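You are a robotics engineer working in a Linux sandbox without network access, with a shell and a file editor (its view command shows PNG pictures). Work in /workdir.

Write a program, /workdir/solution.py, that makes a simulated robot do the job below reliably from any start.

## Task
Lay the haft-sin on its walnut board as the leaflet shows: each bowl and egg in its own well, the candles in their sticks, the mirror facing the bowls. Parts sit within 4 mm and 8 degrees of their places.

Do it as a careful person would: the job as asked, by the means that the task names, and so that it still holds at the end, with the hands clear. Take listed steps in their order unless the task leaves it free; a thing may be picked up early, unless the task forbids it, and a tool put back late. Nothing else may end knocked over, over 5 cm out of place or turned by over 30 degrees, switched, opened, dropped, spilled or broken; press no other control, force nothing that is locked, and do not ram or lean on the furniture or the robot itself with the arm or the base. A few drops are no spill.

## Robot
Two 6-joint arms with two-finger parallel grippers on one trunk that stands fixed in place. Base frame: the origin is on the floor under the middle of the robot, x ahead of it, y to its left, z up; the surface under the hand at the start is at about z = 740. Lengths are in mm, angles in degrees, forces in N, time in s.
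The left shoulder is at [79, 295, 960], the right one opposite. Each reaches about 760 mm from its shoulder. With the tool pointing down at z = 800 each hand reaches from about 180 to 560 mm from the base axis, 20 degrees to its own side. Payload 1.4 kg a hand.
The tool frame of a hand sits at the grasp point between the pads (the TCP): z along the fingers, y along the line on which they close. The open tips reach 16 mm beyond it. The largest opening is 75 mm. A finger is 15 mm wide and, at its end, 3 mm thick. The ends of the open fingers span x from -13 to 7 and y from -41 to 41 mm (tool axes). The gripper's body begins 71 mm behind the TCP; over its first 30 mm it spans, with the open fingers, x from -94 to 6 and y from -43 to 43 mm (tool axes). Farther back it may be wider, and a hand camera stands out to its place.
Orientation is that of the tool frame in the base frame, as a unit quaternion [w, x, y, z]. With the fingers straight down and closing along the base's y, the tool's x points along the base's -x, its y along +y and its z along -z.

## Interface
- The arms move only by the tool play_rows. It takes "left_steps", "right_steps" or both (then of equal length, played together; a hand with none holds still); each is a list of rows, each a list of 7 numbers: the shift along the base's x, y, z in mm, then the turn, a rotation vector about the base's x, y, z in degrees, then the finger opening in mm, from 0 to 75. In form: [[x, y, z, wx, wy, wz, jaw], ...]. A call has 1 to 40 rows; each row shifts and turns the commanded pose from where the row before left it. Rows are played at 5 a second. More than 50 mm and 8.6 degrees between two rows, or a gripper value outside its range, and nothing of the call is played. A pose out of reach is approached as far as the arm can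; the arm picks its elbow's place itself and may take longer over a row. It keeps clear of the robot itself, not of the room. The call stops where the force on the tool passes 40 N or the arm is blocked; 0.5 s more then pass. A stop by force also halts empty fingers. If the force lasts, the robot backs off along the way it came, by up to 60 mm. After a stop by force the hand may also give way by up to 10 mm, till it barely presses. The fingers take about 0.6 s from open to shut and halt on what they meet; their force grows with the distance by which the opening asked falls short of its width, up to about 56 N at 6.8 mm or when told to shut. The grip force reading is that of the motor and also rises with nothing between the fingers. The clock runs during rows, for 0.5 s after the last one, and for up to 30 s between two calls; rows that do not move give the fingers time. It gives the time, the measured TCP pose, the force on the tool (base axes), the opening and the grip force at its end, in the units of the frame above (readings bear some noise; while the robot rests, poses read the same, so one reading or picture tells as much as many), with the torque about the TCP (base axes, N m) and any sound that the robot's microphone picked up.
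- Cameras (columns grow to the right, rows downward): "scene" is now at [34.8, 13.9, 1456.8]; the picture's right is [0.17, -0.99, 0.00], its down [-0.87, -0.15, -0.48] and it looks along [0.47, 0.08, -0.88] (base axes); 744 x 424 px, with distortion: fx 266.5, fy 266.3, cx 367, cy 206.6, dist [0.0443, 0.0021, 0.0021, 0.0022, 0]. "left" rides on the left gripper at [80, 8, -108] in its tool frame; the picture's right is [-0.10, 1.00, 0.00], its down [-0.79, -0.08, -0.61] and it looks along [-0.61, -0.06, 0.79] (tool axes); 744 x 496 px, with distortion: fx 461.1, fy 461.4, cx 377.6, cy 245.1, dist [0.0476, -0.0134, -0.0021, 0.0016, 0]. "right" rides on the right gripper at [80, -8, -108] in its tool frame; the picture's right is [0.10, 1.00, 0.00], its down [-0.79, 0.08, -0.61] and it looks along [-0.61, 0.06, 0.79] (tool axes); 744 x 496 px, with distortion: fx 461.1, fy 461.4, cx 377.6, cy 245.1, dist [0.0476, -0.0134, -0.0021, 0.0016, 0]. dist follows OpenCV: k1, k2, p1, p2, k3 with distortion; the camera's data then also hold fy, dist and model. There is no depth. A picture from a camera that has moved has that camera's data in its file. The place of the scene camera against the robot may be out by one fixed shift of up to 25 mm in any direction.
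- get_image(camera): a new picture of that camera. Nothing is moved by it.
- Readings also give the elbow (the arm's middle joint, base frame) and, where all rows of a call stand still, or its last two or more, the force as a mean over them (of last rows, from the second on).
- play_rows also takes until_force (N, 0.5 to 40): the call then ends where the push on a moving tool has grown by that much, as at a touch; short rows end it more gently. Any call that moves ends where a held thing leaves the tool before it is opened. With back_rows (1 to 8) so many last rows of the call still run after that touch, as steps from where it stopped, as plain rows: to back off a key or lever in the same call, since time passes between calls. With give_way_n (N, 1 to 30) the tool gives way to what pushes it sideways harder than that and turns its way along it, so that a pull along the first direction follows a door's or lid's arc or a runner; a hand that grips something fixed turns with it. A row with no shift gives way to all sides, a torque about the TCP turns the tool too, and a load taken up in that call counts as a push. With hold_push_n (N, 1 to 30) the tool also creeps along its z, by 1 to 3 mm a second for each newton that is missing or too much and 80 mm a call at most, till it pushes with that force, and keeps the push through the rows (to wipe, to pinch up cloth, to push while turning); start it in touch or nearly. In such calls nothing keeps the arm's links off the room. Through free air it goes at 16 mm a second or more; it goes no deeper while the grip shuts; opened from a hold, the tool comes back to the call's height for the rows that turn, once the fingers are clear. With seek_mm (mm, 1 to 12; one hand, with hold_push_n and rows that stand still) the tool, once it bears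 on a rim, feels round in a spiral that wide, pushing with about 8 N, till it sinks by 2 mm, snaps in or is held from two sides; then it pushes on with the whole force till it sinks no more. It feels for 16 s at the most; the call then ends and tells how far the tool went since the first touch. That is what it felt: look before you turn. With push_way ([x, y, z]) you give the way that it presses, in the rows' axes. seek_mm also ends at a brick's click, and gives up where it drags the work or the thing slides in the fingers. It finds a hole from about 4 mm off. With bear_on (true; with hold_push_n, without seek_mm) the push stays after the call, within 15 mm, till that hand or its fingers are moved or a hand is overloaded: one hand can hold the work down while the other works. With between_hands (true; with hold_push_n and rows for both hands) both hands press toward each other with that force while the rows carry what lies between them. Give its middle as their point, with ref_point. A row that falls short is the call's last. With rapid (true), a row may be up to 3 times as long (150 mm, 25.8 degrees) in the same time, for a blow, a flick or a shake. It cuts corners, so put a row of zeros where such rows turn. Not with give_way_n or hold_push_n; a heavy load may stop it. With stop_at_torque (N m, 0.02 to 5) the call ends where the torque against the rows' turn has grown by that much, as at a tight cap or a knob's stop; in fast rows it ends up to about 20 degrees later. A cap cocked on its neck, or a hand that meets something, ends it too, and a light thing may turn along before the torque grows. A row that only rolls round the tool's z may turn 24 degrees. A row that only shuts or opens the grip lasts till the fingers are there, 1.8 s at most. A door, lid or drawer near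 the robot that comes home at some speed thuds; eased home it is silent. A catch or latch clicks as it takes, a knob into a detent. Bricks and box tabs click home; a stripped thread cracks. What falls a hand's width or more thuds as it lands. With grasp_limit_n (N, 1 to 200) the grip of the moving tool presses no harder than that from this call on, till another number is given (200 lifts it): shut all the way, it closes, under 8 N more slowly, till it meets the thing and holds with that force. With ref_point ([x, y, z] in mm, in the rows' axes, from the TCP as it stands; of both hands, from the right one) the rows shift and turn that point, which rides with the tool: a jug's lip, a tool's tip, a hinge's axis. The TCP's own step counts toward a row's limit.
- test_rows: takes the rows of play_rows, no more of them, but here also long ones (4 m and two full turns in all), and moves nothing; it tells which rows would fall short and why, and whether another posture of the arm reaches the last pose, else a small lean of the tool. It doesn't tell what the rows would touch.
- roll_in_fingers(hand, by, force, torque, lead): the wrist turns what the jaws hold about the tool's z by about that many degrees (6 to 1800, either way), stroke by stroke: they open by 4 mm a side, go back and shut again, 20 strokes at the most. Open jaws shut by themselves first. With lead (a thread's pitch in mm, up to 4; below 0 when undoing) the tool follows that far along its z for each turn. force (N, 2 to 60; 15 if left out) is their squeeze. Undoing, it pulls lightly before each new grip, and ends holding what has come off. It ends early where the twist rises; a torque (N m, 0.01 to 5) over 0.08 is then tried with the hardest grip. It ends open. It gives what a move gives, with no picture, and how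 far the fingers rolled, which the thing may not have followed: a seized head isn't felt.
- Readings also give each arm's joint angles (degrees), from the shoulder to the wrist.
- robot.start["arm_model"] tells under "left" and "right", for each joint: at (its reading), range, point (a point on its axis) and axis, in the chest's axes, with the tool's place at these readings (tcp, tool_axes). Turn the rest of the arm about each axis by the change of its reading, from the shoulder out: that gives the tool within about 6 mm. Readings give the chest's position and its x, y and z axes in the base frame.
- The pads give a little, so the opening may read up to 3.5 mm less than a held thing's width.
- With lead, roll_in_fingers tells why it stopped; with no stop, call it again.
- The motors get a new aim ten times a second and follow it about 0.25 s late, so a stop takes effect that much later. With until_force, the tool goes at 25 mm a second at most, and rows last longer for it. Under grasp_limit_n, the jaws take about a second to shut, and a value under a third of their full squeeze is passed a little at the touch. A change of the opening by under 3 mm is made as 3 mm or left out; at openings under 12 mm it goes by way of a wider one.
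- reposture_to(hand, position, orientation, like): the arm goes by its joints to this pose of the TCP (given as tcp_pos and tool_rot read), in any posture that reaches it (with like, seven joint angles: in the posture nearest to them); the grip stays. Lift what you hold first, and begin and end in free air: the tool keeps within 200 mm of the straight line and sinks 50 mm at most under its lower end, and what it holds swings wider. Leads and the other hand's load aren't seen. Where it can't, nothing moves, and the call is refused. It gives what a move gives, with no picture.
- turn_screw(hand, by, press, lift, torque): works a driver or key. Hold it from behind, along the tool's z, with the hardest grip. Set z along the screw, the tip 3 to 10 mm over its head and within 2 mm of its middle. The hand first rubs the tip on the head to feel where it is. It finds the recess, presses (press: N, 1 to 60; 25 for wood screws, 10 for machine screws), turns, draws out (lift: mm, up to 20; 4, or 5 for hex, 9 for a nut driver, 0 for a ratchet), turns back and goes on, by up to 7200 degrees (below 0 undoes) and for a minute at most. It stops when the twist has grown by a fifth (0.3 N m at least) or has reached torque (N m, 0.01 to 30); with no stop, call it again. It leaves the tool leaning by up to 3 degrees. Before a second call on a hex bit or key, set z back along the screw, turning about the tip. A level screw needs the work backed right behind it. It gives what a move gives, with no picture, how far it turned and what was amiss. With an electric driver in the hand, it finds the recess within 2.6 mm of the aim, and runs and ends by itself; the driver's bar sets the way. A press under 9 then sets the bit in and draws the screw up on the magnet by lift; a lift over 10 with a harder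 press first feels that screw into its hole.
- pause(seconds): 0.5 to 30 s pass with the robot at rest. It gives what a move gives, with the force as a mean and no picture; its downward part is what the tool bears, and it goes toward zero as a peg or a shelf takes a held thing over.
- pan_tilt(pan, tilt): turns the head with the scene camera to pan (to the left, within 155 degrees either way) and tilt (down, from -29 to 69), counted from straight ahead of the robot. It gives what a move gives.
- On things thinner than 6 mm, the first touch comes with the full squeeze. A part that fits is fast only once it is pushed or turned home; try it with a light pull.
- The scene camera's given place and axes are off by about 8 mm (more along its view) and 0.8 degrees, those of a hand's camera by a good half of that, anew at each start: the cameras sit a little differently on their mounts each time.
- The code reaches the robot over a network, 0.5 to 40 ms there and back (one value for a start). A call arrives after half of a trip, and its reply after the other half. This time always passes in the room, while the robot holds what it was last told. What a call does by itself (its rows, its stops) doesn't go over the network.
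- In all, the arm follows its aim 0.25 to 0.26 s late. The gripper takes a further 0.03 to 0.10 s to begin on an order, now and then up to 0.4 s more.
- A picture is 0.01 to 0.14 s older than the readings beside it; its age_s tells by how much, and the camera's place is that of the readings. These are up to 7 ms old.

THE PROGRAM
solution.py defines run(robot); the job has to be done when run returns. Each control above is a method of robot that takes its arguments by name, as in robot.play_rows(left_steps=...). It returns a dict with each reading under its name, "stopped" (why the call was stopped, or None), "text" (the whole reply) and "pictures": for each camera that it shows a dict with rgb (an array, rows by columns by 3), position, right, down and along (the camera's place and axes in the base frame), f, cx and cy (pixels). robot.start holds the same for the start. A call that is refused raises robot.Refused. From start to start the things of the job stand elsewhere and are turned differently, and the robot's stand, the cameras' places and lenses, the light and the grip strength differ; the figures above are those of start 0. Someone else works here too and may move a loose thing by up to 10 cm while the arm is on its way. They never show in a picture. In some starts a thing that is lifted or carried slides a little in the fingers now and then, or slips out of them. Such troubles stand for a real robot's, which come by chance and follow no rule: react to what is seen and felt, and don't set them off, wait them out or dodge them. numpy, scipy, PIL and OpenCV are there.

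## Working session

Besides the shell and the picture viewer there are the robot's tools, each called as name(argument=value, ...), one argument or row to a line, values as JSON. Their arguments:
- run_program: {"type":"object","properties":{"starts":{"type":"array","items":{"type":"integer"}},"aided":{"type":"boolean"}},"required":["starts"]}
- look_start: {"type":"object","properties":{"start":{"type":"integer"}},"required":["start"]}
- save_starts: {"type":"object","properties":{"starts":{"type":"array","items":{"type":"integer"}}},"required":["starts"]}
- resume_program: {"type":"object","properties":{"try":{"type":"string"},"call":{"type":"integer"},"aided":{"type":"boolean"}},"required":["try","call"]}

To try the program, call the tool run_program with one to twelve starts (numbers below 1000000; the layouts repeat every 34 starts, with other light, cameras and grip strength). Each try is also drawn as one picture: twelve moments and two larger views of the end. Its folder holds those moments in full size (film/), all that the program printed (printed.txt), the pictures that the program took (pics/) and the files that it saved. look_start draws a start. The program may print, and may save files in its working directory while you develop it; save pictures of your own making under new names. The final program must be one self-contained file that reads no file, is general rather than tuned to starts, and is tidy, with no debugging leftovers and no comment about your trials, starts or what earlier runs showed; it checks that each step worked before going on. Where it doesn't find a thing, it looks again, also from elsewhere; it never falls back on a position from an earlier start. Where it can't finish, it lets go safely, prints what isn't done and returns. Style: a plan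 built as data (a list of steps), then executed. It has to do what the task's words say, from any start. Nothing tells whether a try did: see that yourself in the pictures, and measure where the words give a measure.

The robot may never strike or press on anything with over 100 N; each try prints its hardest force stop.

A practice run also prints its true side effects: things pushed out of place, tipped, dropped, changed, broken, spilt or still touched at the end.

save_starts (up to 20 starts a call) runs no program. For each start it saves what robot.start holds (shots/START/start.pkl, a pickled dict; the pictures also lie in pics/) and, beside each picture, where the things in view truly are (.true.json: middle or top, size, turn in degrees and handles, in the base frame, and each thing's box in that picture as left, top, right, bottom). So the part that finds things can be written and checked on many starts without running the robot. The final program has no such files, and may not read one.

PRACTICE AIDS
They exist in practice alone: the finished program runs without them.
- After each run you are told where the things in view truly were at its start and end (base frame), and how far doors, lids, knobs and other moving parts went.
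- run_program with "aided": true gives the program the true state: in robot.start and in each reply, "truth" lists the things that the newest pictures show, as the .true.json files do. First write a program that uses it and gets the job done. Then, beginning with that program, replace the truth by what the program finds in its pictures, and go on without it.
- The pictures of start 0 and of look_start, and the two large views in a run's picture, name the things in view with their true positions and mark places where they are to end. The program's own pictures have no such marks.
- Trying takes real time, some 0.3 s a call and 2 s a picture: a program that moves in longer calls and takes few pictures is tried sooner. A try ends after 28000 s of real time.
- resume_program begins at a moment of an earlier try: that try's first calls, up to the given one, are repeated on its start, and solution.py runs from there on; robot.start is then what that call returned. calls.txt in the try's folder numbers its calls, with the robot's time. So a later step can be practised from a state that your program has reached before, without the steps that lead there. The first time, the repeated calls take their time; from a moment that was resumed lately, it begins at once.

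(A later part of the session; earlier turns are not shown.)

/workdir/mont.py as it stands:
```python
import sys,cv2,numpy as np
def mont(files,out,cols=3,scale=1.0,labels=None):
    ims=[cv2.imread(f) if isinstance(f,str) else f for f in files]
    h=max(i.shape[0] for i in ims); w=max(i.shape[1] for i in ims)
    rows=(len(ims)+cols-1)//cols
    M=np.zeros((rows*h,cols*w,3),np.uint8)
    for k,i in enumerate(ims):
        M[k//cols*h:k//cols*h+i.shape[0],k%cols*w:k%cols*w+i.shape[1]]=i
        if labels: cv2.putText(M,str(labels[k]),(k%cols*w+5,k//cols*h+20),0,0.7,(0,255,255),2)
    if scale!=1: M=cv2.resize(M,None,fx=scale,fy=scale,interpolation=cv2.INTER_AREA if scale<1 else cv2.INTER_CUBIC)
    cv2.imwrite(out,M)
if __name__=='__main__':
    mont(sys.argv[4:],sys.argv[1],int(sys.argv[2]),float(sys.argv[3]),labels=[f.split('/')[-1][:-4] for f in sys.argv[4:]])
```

```bash
cd /workdir; cat dbg.py dv.py dt.py plantest.py; cat exp3.py; ls runs
```

```text
import pickle, traceback, time
np.set_printoptions(precision=1, suppress=True, linewidth=200)
LOG = []
STATE = {}
OUT = open('log.txt', 'w', buffering=1)
_print = print
def print(*a, **k):
    _print(*a, **k, file=OUT)
    if isinstance(a[0], str) and (': ' in a[0] or a[0].startswith(('The haft', 'BOARD', 'calls'))): _print(*[x[:150] if isinstance(x, str) and 'Traceback' not in x else x for x in a])
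KIND = {'garlic bowl': 'garlic', 'sumac bowl': 'sumac', 'coin bowl': 'coins', 'oleaster bowl': 'senjed', 'apple bowl': 'apple', 'sprout bowl': 'sprouts', 'pudding bowl': 'samanu', 'pink painted egg ornament': 'pink egg', 'yellow painted egg ornament': 'yellow egg', 'brass candlestick': 'stick', 'red candle': 'candle', 'brass mirror foot': 'foot', 'arched mirror': 'mirror'}
def note(what, name, d=None, *more):
    print(what, name, *([] if d is None else [d[:3], d[3:] / DEG]), *[round(float(m), 2) if not isinstance(m, str) else m for m in more])
import sys
def record(job, arm, view, seen):
    f = sys._getframe(2); tag = f.f_code.co_name; tag += ' ' + (f.f_locals['part'].kind if 'part' in f.f_locals else '')
    pic = STATE['reply']['pictures'][arm.name if arm else 'scene']
    P = lambda p: (p.p, p.R)
    LOG.append(dict(cam=arm.name if arm else 'scene', tag=tag, pic={k: x for k, x in pic.items() if k != 'rgb'}, p=view.pose.p, R=view.pose.R, fingers=[P(f) for f in view.fingers],
        truth=STATE['reply'].get('truth'), tracked=bool(seen), board=job.table and P(job.table.pose), things=job.table and [(t.kind, *P(t.pose)) for t in job.table.things()],
        load=arm and arm.load and job.table.things().index(arm.load), tool=arm and P(arm.pose()), q=arm and arm.q, lean=arm and arm.lean, width=arm and arm.width, call=STATE['calls']))
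    if arm: note(f'#{len(LOG)-1} c{STATE["calls"]}', tag, *([view.pose - view.predicted, seen[2]] if seen else []))
class Spy:
    def __init__(s, robot): s.r = robot; STATE['calls'] = 0; STATE['play'] = []
    def __getattr__(s, n):
        f = getattr(s.r, n)
        if n in ('start', 'Refused') or not callable(f): return f
        def g(**k):
            STATE['calls'] += 1; r = f(**k)
            if n == 'get_image': STATE['reply'] = r
            else:
                STATE['time'] = r.get('time_s')
                STATE['play'].append((STATE['calls'], n, k, {a: b for a, b in r.items() if a not in ('pictures', 'truth')}))
                if r.get('stopped'): print('STOPPED', STATE['calls'], r['stopped'])
                for key in r:
                    if 'sound' in key and r[key]: print('SOUND', STATE['calls'], r[key])
            return r
        return g
def true_parts(job, entries):
    T = []
    for e in entries[::-1]:
        for t in e['truth']:
            if not any(u['name'] == t['name'] and norm(np.subtract(u['centre'], t['centre'])) < 3 for u in T): T.append(t)
    B = [t for e in LOG for t in e['truth'] if 'board' in t['name']][-1]
    to = job.table.pose @ Pose.upright(np.array(B['centre']) + [0, 0, 11], (B['yaw'] + 90) * DEG).inv()
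    return [(KIND[t['name']], to @ Pose.upright([*t['centre'][:2], t['foot_top_z'][0]], (t['yaw'] + 90) * DEG), t) for t in T if t['name'] in KIND]
def compare(job):
    print('stock', *[f"{p.kind}:{p.merit:.2f}" for p in job.table.parts if hasattr(p, 'merit')])
_run = run
def run(robot):
    try: _run(Spy(robot))
    except Exception: print(traceback.format_exc())
    finally:
        pickle.dump(dict(log=LOG, play=STATE['play'], start={k: v for k, v in robot.start.items() if k != 'pictures'} | {'pictures': {c: {a: b for a, b in p.items() if a != 'rgb'} for c, p in robot.start['pictures'].items()}}), open('log.pkl', 'wb')); print('calls', STATE['calls'], 'pics', len(LOG), 'time', STATE.get('time'), 'cpu', round(time.process_time()))
import sys,glob,pickle,json,os
from mont import mont
exec(''.join(open(f).read() for f in sorted(glob.glob('/workdir/src/*.py'))))
np.set_printoptions(precision=2,suppress=True,linewidth=200)
def load(run):
    d=pickle.load(open(f'runs/{run}/log.pkl','rb'))
    fs=[f for f in sorted(glob.glob(f'runs/{run}/pics/*.png'),key=lambda f:int(f.split('/')[-1].split('_')[0])) if '/000_' not in f]
    assert len(fs)==len(d['log']),(len(fs),len(d['log']))
    for e,f in zip(d['log'],fs): e['file']=f
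    return d
def view(e): return View(dict(e['pic'],rgb=cv2.imread(e['file'])[:,:,::-1].copy()),Pose(e["p"],e["R"]),[Pose(*f) for f in e.get("fingers",())])
def rect(v,c,half,z0,z1,s=8,side=None,step=10,up=UP):
    c=np.array(c,float)
    if side is None: side=unit(np.cross(c-v.pose.p,UP))
    a,b=np.meshgrid(np.arange(-half*s,half*s)/s,z1-np.arange((z1-z0)*s)/s)
    uv=v.project(c+a[...,None]*side+b[...,None]*up).astype(np.float32)
    im=cv2.remap(v.rgb[:,:,::-1],uv,None,cv2.INTER_CUBIC).copy();o=im.copy()
    for x in range(-half//step*step,half,step): cv2.line(o,((x+half)*s,0),((x+half)*s,9999),(0,255,0));cv2.putText(im,str(x),((x+half)*s,12),0,.45,(0,0,255),1)
    for z in range(z0//step*step,z1,step): cv2.line(o,(0,(z1-z)*s),(9999,(z1-z)*s),(0,255,0));cv2.putText(im,str(z),(0,(z1-z)*s),0,.45,(0,0,255),1)
    return cv2.addWeighted(im,.65,o,.35,0)
def truth(d,n,k=0):
    t=[t for t in d['truth'] if n in t['name']][k];return np.array([*t['centre'][:2],744.])
def arms(d,s):
    class Rb: start=pickle.load(open(f'shots/{s}/start.pkl','rb'))
    A={h:Arm(Rb,h) for h in('left','right')}
    for h,a in A.items(): a.cal=d['cal'][h];a.camera_design=Pose(*d['design'][h])
    return A
KIND={'garlic bowl':'garlic','sumac bowl':'sumac','coin bowl':'coins','oleaster bowl':'senjed','apple bowl':'apple','sprout bowl':'sprouts','pudding bowl':'samanu','pink painted egg ornament':'pink egg','yellow painted egg ornament':'yellow egg','brass candlestick':'stick','red candle':'candle','brass mirror foot':'foot','arched mirror':'mirror'}
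def tpose(t):
    k=KIND[t['name']];return Pose.upright([*t['centre'][:2],t['foot_top_z'][0]],(t['yaw']+90)*DEG if k in('foot','mirror') else 0)
def things(e): return [Part(k,Pose(p,R)) for k,p,R in e['things'] or ()]
def dots(im,uv,col,r=1.):
    for u in uv:
        if np.abs(u).max()<5000: cv2.circle(im,(int(u[0]*16),int(u[1]*16)),int(16*r),col,-1,cv2.LINE_AA,4)
def crop(v,shape,pose,others=(),S=460,col=(0,255,0),pad=8):
    _,uv,n=outline(v,shape,pose,others);al=v.project(pose(shape.points));c=(al.min(0)+al.max(0))/2;h=(al.max(0)-al.min(0)).max()/2+pad;k=S/2/h
    im=cv2.warpAffine(v.rgb[:,:,::-1],np.array([[k,0,S/2-c[0]*k],[0,k,S/2-c[1]*k]]),(S,S),flags=cv2.INTER_CUBIC).copy()
    dots(im,(uv-c)*k+S/2,col);return im
def over(e,k=1.25,rows=400,T=None,flip=False):
    v=view(e);im=cv2.resize(v.rgb[:rows,:,::-1],None,fx=k,fy=k,interpolation=cv2.INTER_CUBIC).copy();T=T or things(e);o=(k-1)/2
    if e['board']:
        uv=v.project(Pose(*e['board'])(MARKS[0]));dots(im,uv[v.at(v.cover(T,0),uv)==0]*k+o,(255,255,0),.8)
    for t in T: dots(im,outline(v,t.shape,t.pose,[u for u in T if u is not t])[1]*k+o,(0,255,0),.7)
    return im
def show(run,idx,cols=2,k=1.25,rows=400):
    L=load(run)['log'];mont([over(L[i],k,rows) for i in idx],'v/m.png',cols,1,[f"{i} {L[i]['tag']}" for i in idx])
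def truths(L):
    T=[]
    for e in L[::-1]:
        for t in e['truth']:
            if not any(u['name']==t['name'] and norm(np.subtract(u['centre'],t['centre']))<3 for u in T): T.append(t)
    B=[t for t in T if 'board' in t['name']][-1];b=Pose(*L[-1]['board'])
    to=b@Pose.upright(np.array(B['centre'])+[0,0,11],(B['yaw']+90)*DEG).inv()
    return b,[Part(KIND[t['name']],to@tpose(t)) for t in T if t['name'] in KIND]
import dv
from dv import *
import time
N=[]
dv.note=lambda *a:N.append(a)
runs=sorted(r.split('/')[1] for r in glob.glob('runs/'+sys.argv[1]))
for r in runs:
    L=load(r)['log'];b,T=truths(L[:21]);tb=Table(b);V=[view(e) for e in L[1:21]];t0=time.time();N.clear()
    F=detect(tb,V,[s.kind for s in PLAN],b.p,(300,600),[])
    o=[]
    for t in T:
        c=[f for f in F if f.kind==t.kind and norm(f.pose.p-t.pose.p)<10]
        o.append(f"{t.kind[:3]} "+('MISSING' if not c else f"{norm((c[0].pose.p-t.pose.p)[:2]):.0f}/{c[0].pose.p[2]-744:.0f}/{c[0].merit:.2f}"+(f"/{wrap(c[0].pose.yaw-t.pose.yaw,np.pi)/DEG:.0f}" if t.kind in('foot','mirror') else '')))
    false=[(n[1],round(n[3],2),round(n[4],2)) for n in N if not any((t.kind==n[1] or t.kind in BOWLS and n[1]=='bowl') and norm(t.pose.p-b.p-n[2][:3])<10 for t in T)]
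    print(r[4:],f'{time.time()-t0:.0f}s',*o,[(a,float(x),float(y)) for a,x,y in sorted(false,key=lambda f:-f[2])[:3]],flush=True)
from dv import *
import time
def world(s):
    class Rb: start=pickle.load(open(f'shots/{s}/start.pkl','rb'))
    T=[]
    for c in('scene','left','right'):
        j=json.load(open(f'shots/{s}/pics/000_{c}.true.json'));j=j if isinstance(j,list) else j['things']
        for t in j:
            if not any(u['name']==t['name'] and u['centre']==t['centre'] for u in T): T.append(t)
    B=[t for t in T if 'board' in t['name']][0];tb=Table(Pose.upright(np.array(B['centre'])+[0,0,11],(B['yaw']+90)*DEG))
    for t in T:
        if t['name'] in KIND: tb.add(Part(KIND[t['name']],tpose(t)))
    return tb,[Arm(Rb,h) for h in('left','right')]
def txt(tb,p,l):
    t=f"{p.kind[:3]}:{l.arm.name[0]}{l.pitch/DEG:.0f}"+"'"*(l.grip.cost>0)+('' if l.seat.depth else f'@{l.seat.offset.p[0]:.0f},{l.seat.offset.p[1]:.0f}')
    for w,pose,h in(('P',p.pose,l.pick_heading),('S',l.seat.pose,l.place_heading)):
        tool=grasp_pose(pose,l.grip,l.pitch,h);e=l.arm.solve(tool.p,tool.R)[2]/DEG
        tools=comings(tool)+goings(tool);op=spare_opening(l.grip)
        g,u=min([(min(hand_distance(x,op,u.pose(u.shape.skin)) for x in tools),u.kind) for u in tb.things(p)])
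        if g<7: t+=f"[{w}{g:.0f}{u[:4]}]"
        if e<52: t+=f"[{w}e{e:.0f}]"
    return t
def carry(tb,p,l):
    a=l.arm;tool=grasp_pose(p.pose,l.grip,l.pitch,l.pick_heading);a.load=p;a.hold=tool.inv()@p.pose;a.width=l.grip.width
    st=tool.raised(14+(16 if tb.holder_of(p) else 0));a.q=a.solve(st.p,st.R);goal=grasp_pose(l.seat.pose,l.grip,l.pitch,l.place_heading).raised(l.seat.depth+15)
    try: path,gaps=plan_path(tb,a,goal,a.width)
    finally: a.load=None
    P=np.array([(a.pose(q)@a.hold)(p.shape.points)[:,2].min() for q in path]);X=np.array([a.pose(q).p for q in path])
    fall=P-tb.grounded(X[:,:2])[:,2];ds=np.r_[0,norm(np.diff(X,axis=0),axis=1)];return fall,ds,X,gaps
if __name__=='__main__':
  F=[];im=[]
  for s in range(int(sys.argv[1]),34,int(sys.argv[2])):
    tb,A=world(s);t0=time.time();o=[];fl=[];pic=np.full((400,1000,3),255,np.uint8);px=lambda x:np.int32(np.c_[500-(x[:,1]-tb.pose.p[1]),200-(x[:,0]-tb.pose.p[0])])
    for u in tb.things(): cv2.polylines(pic,[px(u.pose(ring(u.shape.radius,0)))],True,(0,0,0))
    cv2.polylines(pic,[px(tb.pose([[-115,-170,0],[115,-170,0],[115,170,0],[-115,170,0]]))],True,(0,0,0))
    for st in PLAN:
        base=tb if st.base is None else tb.part_in(st.base);seat=Seat(st.name,base,Pose(st.offset),st.depth);n=0
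        while not tb.part_in(st.name) and n<6:
            try: p,l=plan_move(tb,A,st.kind,seat);fall,ds,X,gaps=carry(tb,p,l)
            except Trouble as e: o.append(str(e).upper() if 'found' not in str(e) else '');break
            t=txt(tb,p,l);n+=1;fl.append(f'{fall.max():.0f}');F.append((fall@ds/ds.sum(),ds.sum(),ds[fall>45].sum()/ds.sum()))
            for u,v,f in zip(px(X),px(X)[1:],fall): cv2.line(pic,tuple(map(int,u)),tuple(map(int,v)),(0,160,0) if f<30 else (0,160,255) if f<55 else (0,0,255),2)
            if p.pose.p[2]<749 and p.kind not in HELD_IN_HOLDERS: tb.vacated.append(p.pose)
            p.pose,p.seat=l.seat.pose,l.seat
            if n>1 or '[' in t or '@' in t or p.kind in('mirror',) or l.pitch<-.2: o.append(t)
    print(s,*o,'|',*fl,f'{time.time()-t0:.0f}s',flush=True);im.append(pic)
  print(np.mean(F,0));mont(im[:6],f'v/routes{sys.argv[1]}.png',2,.8)

def run(robot):
    import pickle
    job = Job(robot)
    for arm in job.arms: job.park(arm)
    rng = np.random.default_rng(0); out = []
    for a in job.arms:
        q0 = np.array([10, 10, 105, 50, 90, 0.]) * DEG
        a.follow(np.linspace(a.q, q0, 10)[1:], 40)
        n = 0
        while n < 350:
            p = np.array([rng.uniform(170, 340), a.side * rng.uniform(-60, 520), rng.choice([rng.uniform(755, 860), rng.uniform(755, 1020)])])
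            R = tool_axes(rng.uniform(-45, 70) * DEG, a.bearing(p) + rng.uniform(-100, 100) * DEG)
            q = a.link_angles(p, R)
            if a.room(q) < 2: continue
            n += 1
            qs = np.linspace(a.command, q, 7)
            rows = []
            for u, v in zip(qs, qs[1:]):
                s = a.chain(v)[0] - a.chain(u)[0]; rows.append([float(x) for x in np.r_[s[:3], s[3:] / DEG, 75]])
            out.append((a.name, p, R, q, robot.test_rows(**{a.name + '_steps': rows})['text']))
        job.park(a)
    pickle.dump(out, open('keep.pkl', 'wb'))
002_start1
004_start0
005_start1
006_start0
006_start33
006_start8
007_start33
008_start0
008_start2
008_start33
009_start0
010_start0
011_start0
012_start0
013_start0
014_start33
015_start0
016_start0
016_start33
016_start5
017_start35
017_start36
017_start37
017_start38
017_start40
017_start41
017_start42
017_start43
017_start44
017_start45
017_start46
017_start47
018_start102
018_start104
018_start107
018_start108
018_start110
018_start115
018_start120
018_start126
019_start110
020_start110
```

```bash
cd /workdir; cat bias.py; for r in 102 104 110; do echo == $r; grep -n ": \|STOP\|SOUND" runs/018_start$r/log.txt | head -40; done
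```

```text
from resid import *
runs=['018_start%d'%s for s in (107,108,115,120,126,102,104)]
def zb(name):
    kinds={'egg':['pink egg','yellow egg'],'bowl':BOWLS}.get(name,[name]);R=[]
    for mode,run,i,e,t,others,cov in samples(kinds,runs):
        if mode!='held' or not e['tracked']: continue
        tr=[u for u in e['truth'] if KIND.get(u['name'])==t.kind]
        if not tr: continue
        u=min(tr,key=lambda u:norm(u['centre']-t.pose.p));v=view(e);others=others+[Part('board',Pose(*e['board']))]
        pose,s=multi(v,t,cov,others,mode,e);h=u['size'][2]/2
        R.append([pose([0,0,h])[2]-u['centre'][2],t.pose([0,0,h])[2]-u['centre'][2],pose.tilt/DEG-u['tilt'],t.pose.tilt/DEG-u['tilt'],s])
    R=np.array(R);print(name,len(R),'dz new,old, dtilt new,old, share: mean',np.median(R,0),'sd',R.std(0))
if __name__=='__main__':
    for n in sys.argv[1:]: zb(n)
== 102
447:pink egg: the pink egg isn't in its place; trying again
457:pink egg: the pink egg isn't where it was; trying again
467:pink egg: the pink egg isn't where it was; trying again
477:pink egg: the pink egg isn't where it was; trying again
487:pink egg: the pink egg isn't where it was; trying again
497:pink egg: the pink egg isn't where it was; trying again
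507:pink egg: the pink egg isn't where it was; trying again
517:pink egg: the pink egg isn't where it was; trying again
530:pink egg: the grip missed the pink egg; trying again
537:pink egg: too many tries have failed
566:garlic: the garlic isn't where it was; trying again
697:pink egg: the pink egg isn't where it was; trying again
707:pink egg: the pink egg isn't where it was; trying again
717:pink egg: the pink egg isn't where it was; trying again
727:pink egg: the pink egg isn't where it was; trying again
737:pink egg: the pink egg isn't where it was; trying again
747:pink egg: the pink egg isn't where it was; trying again
757:pink egg: the pink egg isn't where it was; trying again
767:pink egg: the pink egg isn't where it was; trying again
777:pink egg: the pink egg isn't where it was; trying again
784:pink egg: too many tries have failed
803:Not done: pink egg
== 104
420:STOPPED 441 stopped in row 5 (left hand): the held thing left the tool; the commanded pose is now the measured one
421:apple: the left arm was stopped: stopped in row 5 (left hand): the held thing left the tool; the commanded pose is now the measured one; trying again
508:apple: no apple has been found
684:STOPPED 729 stopped in row 10 (right hand): the held thing left the tool; the commanded pose is now the measured one
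685:yellow egg: the right arm was stopped: stopped in row 10 (right hand): the held thing left the tool; the commanded pose is now the measured one; trying again
743:yellow egg: no yellow egg has been found
804:STOPPED 887 stopped in row 13 (left hand): the held thing left the tool; the commanded pose is now the measured one
805:coins: the left arm was stopped: stopped in row 13 (left hand): the held thing left the tool; the commanded pose is now the measured one; trying again
889:coins: no coins has been found
933:apple: no apple has been found
934:yellow egg: no yellow egg has been found
935:coins: no coins has been found
955:Not done: apple, yellow egg, coins
== 110
85:left stick: a pose is out of reach; trying again
86:STOPPED 91 stopped in row 5 (right hand): the force on the tool passed its limit at 40 N (the readings are from after the stop); the commanded pose is now the measured one
87:Putting back the stick: the right arm was stopped: stopped in row 5 (right hand): the force on the tool passed its limit at 40 N (the readings are from after the stop); the commanded pose is now the measured one
88:STOPPED 92 stopped in row 6 (right hand): the arm was blocked (hand on something outside); the commanded pose is now the measured one
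89:left stick: the right arm was stopped: stopped in row 6 (right hand): the arm was blocked (hand on something outside); the commanded pose is now the measured one
93:right stick: the stick isn't where it was; trying again
165:right stick: the hand doesn't get to the stick; trying again
212:right stick: there is no free way; trying again
243:right stick: the stick can't be made out in the fingers; trying again
305:foot: the grip missed the foot; trying again
315:foot: the hand doesn't get to the foot; trying again
411:left candle: the left stick isn't in place
415:right candle: the hand doesn't get to the candle; trying again
473:right candle: the hand doesn't get to the candle; trying again
474:right candle: there is no free way
476:mirror: there is no free way; trying again
488:mirror: the hand doesn't get to the mirror; trying again
508:mirror: a pose is out of reach; trying again
509:Putting back the mirror: a pose is out of reach
565:mirror: there is no free way
567:apple: there is no free way; trying again
568:apple: there is no free way
570:sprouts: there is no free way; trying again
571:sprouts: there is no free way
573:samanu: there is no free way; trying again
574:samanu: there is no free way
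576:pink egg: there is no free way; trying again
577:pink egg: there is no free way
579:yellow egg: there is no free way; trying again
580:yellow egg: there is no free way
582:garlic: there is no free way; trying again
583:garlic: there is no free way
585:sumac: there is no free way; trying again
586:sumac: there is no free way
588:coins: there is no free way; trying again
589:coins: there is no free way
591:senjed: there is no free way; trying again
592:senjed: there is no free way
593:Looking over the board: there is no free way
594:left stick: no stick has been found
```

```bash
cd /workdir; cat resid.py; sed -n 405,470p runs/018_start102/log.txt; sed -n 405,440p runs/018_start104/log.txt
```

```text
from dv import *
from collections import defaultdict
def samples(kinds,runs,per=8):
    for run in runs:
        L=load(run)['log'];n=0
        for i,e in enumerate(L):
            if not e['things'] or e['cam']=='scene': continue
            T=things(e);tag=e['tag']
            if tag.startswith('aim') and e['load'] is not None and T[e['load']].kind in kinds and not L[i+1]['tag'].startswith('aim'):
                t=T[e['load']];yield 'held',run,i,e,t,[u for u in T if u is not t],gripped(Pose(*e['tool']),t.pose,2,3)
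            elif tag.startswith('carry_out') and e['tracked']:
                t=min(T,key=lambda u:norm(u.pose([0,0,30])-Pose(*e['tool'])([0,0,70])))
                if t.kind in kinds and abs(t.pose.p[2]-762)>1: yield 'seat',run,i,e,t,[u for u in T if u is not t],standing(.5,1 if t.kind in('foot','mirror') else .01,.2 if t.kind not in ('candle','mirror') else 2,.1 if t.kind not in ('candle','mirror') else 2)
def multi(v,t,cov,others,mode,e):
    if mode=='seat': return best_fit([v],t.shape,[t.pose],level_shifts(2.5),cov,others)
    tool=Pose(*e['tool']);side=tool.R[:,1];across=unit(np.cross(side,t.pose([0,0,t.shape.height/2])-v.pose.p));hold=tool.inv()@t.pose
    sw=[tool@Pose(R=turn(np.array([0,a,0])*DEG))@hold for a in np.arange(-10,11,2.)]
    return best_fit([v],t.shape,sw,lattice((.4*across,8),(1.5*np.cross(side,across),3),(.4*side,3)),cov,others)
if __name__=='__main__':
    runs=['018_start%d'%s for s in (107,108,115,120,126,102,104)]
    for name in sys.argv[1:]:
        kinds={'egg':['pink egg','yellow egg'],'bowl':BOWLS}.get(name,[name]);C=defaultdict(list);sh=defaultdict(list);ims=[];seen=Counter()
        for mode,run,i,e,t,others,cov in samples(kinds,runs):
            seen[run,mode]+=1
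            if seen[run,mode]>4: continue
            v=view(e);others=others+[Part('board',Pose(*e['board']))]
            pose,s=multi(v,t,cov,others,mode,e);sh[mode].append(np.r_[s,(pose-t.pose)[2]])
            if seen[run,mode]==1 and len(ims)<8: ims.append(crop(v,t.shape,pose,others,380))
            P,uv,n=outline(v,t.shape,pose,others);off,st=snap(v,uv,n,3)
            rad=unit(P*[1,1,0]);jr=((v.project(pose(P+.1*rad))-uv)*n).sum(1)*10;jz=((v.project(pose(P+.1*UP))-uv)*n).sum(1)*10
            for p,o,s_,a,b in zip(P,off,st,jr,jz): C[round(p[2]*2)/2 if (np.abs(P[:,2]-p[2])<.05).sum()>4 else int(p[2]//6*6)+3.01,round(np.hypot(*p[:2])) if (np.abs(P[:,2]-p[2])<.05).sum()>4 else 0].append((o,s_,a,b))
        print(name,{m:(len(x),np.mean(x,0),np.std(x,0)) for m,x in sh.items()})
        for k in sorted(C):
            A=np.array(C[k]);g=A[A[:,1]>4]
            if len(g)<60: continue
            J=g[:,2:];x=np.zeros(2)
            for _ in range(8): w=1/(1+((g[:,0]-J@x)/.7)**2);x=np.linalg.solve((J.T*w)@J+np.eye(2)*.02*len(g),(J.T*w)@g[:,0])
            print('  z,r',k,'n',len(A),'found %.2f'%(len(g)/len(A)),'in %.2f'%(np.abs(g[:,0])<1.1).mean(),'dr,dz',x)
        mont(ims,f'v/r_{name}.png',4)
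pressed samanu [ 1.4 -0.9  1.1] [0. 0. 0.] 0.71
#89 c427 carry_out samanu [-0.6  0.2 -1.1] [0.1 0.1 0. ] 139.0
seated? samanu [ 2.9 -0.7  0.5] [-0.1 -0.6 -0. ] 0.94
== pink egg pink egg left 30 pink egg 3
#90 c429 pick pink egg [ 0.2 -0.2  0.1] [-0.1 -0.   0. ] 355.0
refit pink egg [ 2.  -0.9 -0.1] [-0. -0. -0.] 0.59
grasp pink egg [ 0.5 -0.6  1.4] [-0.2 -0.5 -0.4] 1.24 37.2
#91 c434 pick pink egg [ 0.1  0.1 -0.6] [-0.   0.1  0.1] 339.0
gripped pink egg [ 1.9  0.1 -0.2] [ 0.1 -0.3 -0.1] 0.8
#92 c437 aim pink egg [-0.2 -0.1 -0.1] [-0.1  0.1  0.1] 310.0
hold pink egg [-0.4 -0.   0.7] [ 0.1 -0.7 -0. ] 0.72
aim pink egg [-3.6  1.3 11.4] [-0.2  0.2  0.4] 11.34
#93 c440 aim pink egg [-0.2 -0.1 -0.2] [0.1 0.1 0.1] 283.0
hold pink egg [-0.9 -0.1  0.5] [ 0.1 -1.6 -0. ] 0.75
aim pink egg [-0.1 -1.  -0.9] [-1.3 -1.3 -0.5] 1.58
#94 c443 aim pink egg [-0.1  0.1 -0.7] [0.1 0.1 0.1] 271.0
hold pink egg [-2.1 -0.1  0.3] [ 0.3 -4.6 -0.2] 0.71
aim pink egg [ 0.7 -0.8 -0.5] [-4.2 -3.5  1. ] 3.19
#95 c453 aim pink egg [ 0.2 -0.3 -0.1] [-0.  -0.  -0.1] 254.0
hold pink egg [-0.5  0.1 -0.3] [-0.1 -1.6 -0. ] 0.71
aim pink egg [ 0.1 -1.3  2.5] [-1.5 -2.5  2.6] 2.41
#96 c459 aim pink egg [-0.   0.2  0.1] [0.1 0.1 0.1] 253.0
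hold pink egg [-0.1  0.1 -0.2] [-0.2 -0.5  0. ] 0.75
aim pink egg [-0.8  1.3 -0.7] [-0.3 -1.8  3.3] 1.68
  lower  [0.7 1.1 1.4] [-0.4 -2.2  3.3] 0.0 -2.5 -0.3 0.8
  lower  [0.3 1.1 0.5] [-0.3 -2.   3.3] 1.7 -2.7 0.3 1.7
  lower  [-0.5  1.3 -1.4] [-0.3 -1.8  3.3] 2.83 -2.6 0.1 2.6
  lower  [-0.5  1.3 -1.7] [-0.3 -1.7  3.3] 4.66 -3.6 0.3 4.4
  lower  [-0.3  1.2 -1.7] [-0.3 -1.8  3.3] 6.61 -1.9 0.7 4.4
  lower  [-0.1  1.2 -1.8] [-0.3 -1.8  3.3] 8.09 -3.9 -0.5 5.8
  press  [ 3.6 -4.6  2.9] [-1.4 -2.2  1.4] 5.4 -1.6 -1.0 1.9
  press  [ 2.2 -2.3  0.8] [-1.3 -2.3  1. ] 5.9 -3.8 0.0 6.0
  press  [ 2.2 -2.2  0.4] [-1.1 -2.3  0.6] 8.34 -4.0 0.3 9.3
#97 c469 standoff  [ 0.4 -0.6  1.3] [-0.1 -0.1 -0. ] 249.0
hold pink egg [ 3.3  0.2 -1.4] [-0.1  4.9  0. ] 0.72
pressed pink egg [ 2.4 -2.8  2.1] [0. 0. 0.] 2.6
#98 c473 carry_out pink egg [-0.3 -0.1 -0.9] [-0.   0.   0.1] 414.0
seated? pink egg [ 1.4 -1.4  5.1] [ 1.8  0.2 -0. ] 0.65
#99 c475 look_at  [-0.1  0.5  0.8] [-0.  -0.1  0. ] 170.0
seated? pink egg [ 3.7 -5.   2.7] [ 3.   0.6 -0. ] 0.49
#100 c477 look_at  [-0.6  0.2 -0.2] [ 0.   0.2 -0. ] 77.0
seated? pink egg [ 2.3 -4.9  1.9] [ 1.6  1.1 -0. ] 0.45
pink egg: the pink egg isn't in its place; trying again
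#101 c480 look_at  [-0.2  0.2  0.5] [ 0.1  0.1 -0. ] 301.0
seated? pink egg [ 3.3 -5.   3. ] [ 2.5  1.4 -0. ] 0.75
#102 c482 look_at  [-0.2 -0.   0.2] [ 0. -0.  0.] 144.0
seated? pink egg [ 2.8 -5.4  1.6] [ 3.2  1.2 -0. ] 0.45
candidate pink egg [  5.9 135.9  -0.1] [ 0. -0. -0.] 0.74 0.57 1.0
FOUND pink egg [ 1.9 -7.1  8. ] 0.5726495726495726
== pink egg pink egg left 30 pink egg 10
#103 c484 pick pink egg [-0.1  0.5  0.1] [ 0.2  0.2 -0. ] 51.0
refit pink egg [ -1.5 -10.9  -0.1] [ 0. -0. -0.] 0.33
pink egg: the pink egg isn't where it was; trying again
#104 c487 look_at  [-0.4 -0.1 -0.7] [ 0.   0.1 -0. ] 326.0
seated? pink egg [ 2.9 -5.2  3.3] [ 2.6  1.3 -0. ] 0.67
#105 c489 look_at  [-0.4  0.1  0.3] [ 0. -0.  0.] 157.0
seated? pink egg [ 3.5 -5.6  3. ] [ 3.2  1.4 -0. ] 0.53
candidate pink egg [  6.7 135.6  -1.2] [-0. -0.  0.] 0.72 0.55 1.0
FOUND pink egg [ 0.8 -0.3  0. ] 0.5512820512820513
== pink egg pink egg left 40 pink egg 12
#106 c491 pick pink egg [-0.1 -0.5  0.2] [-0.1 -0.   0. ] 428.0
refit pink egg [-3.2 10.4 -0.2] [-0. -0. -0.] 0.35
pink egg: the pink egg isn't where it was; trying again
#107 c494 look_at  [-0.   0.1 -0.1] [-0. -0. -0.] 333.0
seated? pink egg [ 3.2 -5.3  2.4] [ 2.2  1.2 -0. ] 0.65
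#108 c496 look_at  [-0.1  0.1  0.1] [-0.  -0.1  0.1] 163.0
  press  [-0.1  1.3 -1.1] [-0.6 -0.1 -0.1] 2.83 -2.0 -2.1 2.6
  press  [ 0.1  1.5 -1.3] [-0.4 -0.1 -0.2] 5.33 -0.9 0.1 3.8
  press  [ 0.6  1.3 -1.7] [-0.1  0.  -0.4] 8.22 -1.9 -0.1 4.6
#83 c426 standoff 
hold mirror [-0.1  0.   0.2] [-0.1 -0.1 -0.1] 0.82
seat foot [0.4 0.4 0.8] [-0.  0. -0.] 0.62
pressed mirror [-0.2  0.8 -2.4] [0. 0. 0.] 0.12
#84 c430 carry_out mirror
seated? mirror [-0.3  1.1 -0.4] [-0.   0.6  0.3] 0.92
== apple apple left 30 apple 2
#85 c434 pick apple [-0.7 -0.2  0.1] [0.  0.1 0.1] 96.0
refit apple [0.8 0.6 0.3] [-0.  0. -0.] 0.8
grasp apple [ 0.1 -1.2 -0.2] [ 0.  -0.3  0.3] 1.34 52.8
#86 c439 pick apple [-0.1 -0.2 -0.1] [ 0.1  0.2 -0. ] 71.0
gripped apple [ 0.2 -1.7 -1.7] [ 0.8  1.1 -0.4] 0.66
STOPPED 441 stopped in row 5 (left hand): the held thing left the tool; the commanded pose is now the measured one
apple: the left arm was stopped: stopped in row 5 (left hand): the held thing left the tool; the commanded pose is now the measured one; trying again
#87 c446 look_at  [-0.1  0.1  0.4] [-0.   0.1  0.1] 354.0
#88 c448 look_at  [-0.5 -0.   0.3] [-0. -0. -0.] 276.0
candidate bowl [-87.9 214.  -18.5] [ 0. -0.  0.] 0.51 0.2 0.02
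candidate bowl [-130.   249.8  -18.1] [0. 0. 0.] 0.31 0.27 0.0
candidate bowl [-115.4  317.1  -17.8] [-0. -0. -0.] 0.3 0.25 0.03
candidate bowl [ 49.3 287.9 -17.8] [-0.  0. -0.] 0.29 0.09 0.03
candidate bowl [-61.  318.9 -17.9] [ 0. -0.  0.] 0.28 0.23 0.03
candidate bowl [ 28.1 345.8 -19.6] [0. 0. 0.] 0.27 0.3 0.03
#89 c450 look_at  [-0.6 -0.6  0.2] [0.  0.1 0.1] 498.0
candidate bowl [-87.9 213.9 -18.3] [ 0. -0.  0.] 0.54 0.24 0.02
candidate bowl [ 54.4 312.7 -17.7] [-0. -0. -0.] 0.33 0.22 0.03
candidate bowl [-130.   249.8  -18.1] [0. 0. 0.] 0.31 0.27 0.0
candidate bowl [-115.4  317.1  -17.8] [-0. -0. -0.] 0.3 0.25 0.03
candidate bowl [-61.  318.9 -17.9] [ 0. -0.  0.] 0.28 0.23 0.03
candidate bowl [ 28.1 345.8 -19.6] [0. 0. 0.] 0.28 0.3 0.03
#90 c452 look_at  [-0.1  0.3  0.4] [ 0.   0.1 -0.1] 447.0
candidate bowl [-88.2 214.2 -18.2] [ 0. -0. -0.] 0.6 0.24 0.0
candidate bowl [ 41.2 312.1 -17.6] [ 0.  0. -0.] 0.33 0.14 0.03
candidate bowl [-69.1 307.8 -15.8] [0. 0. 0.] 0.31 0.31 0.03
```

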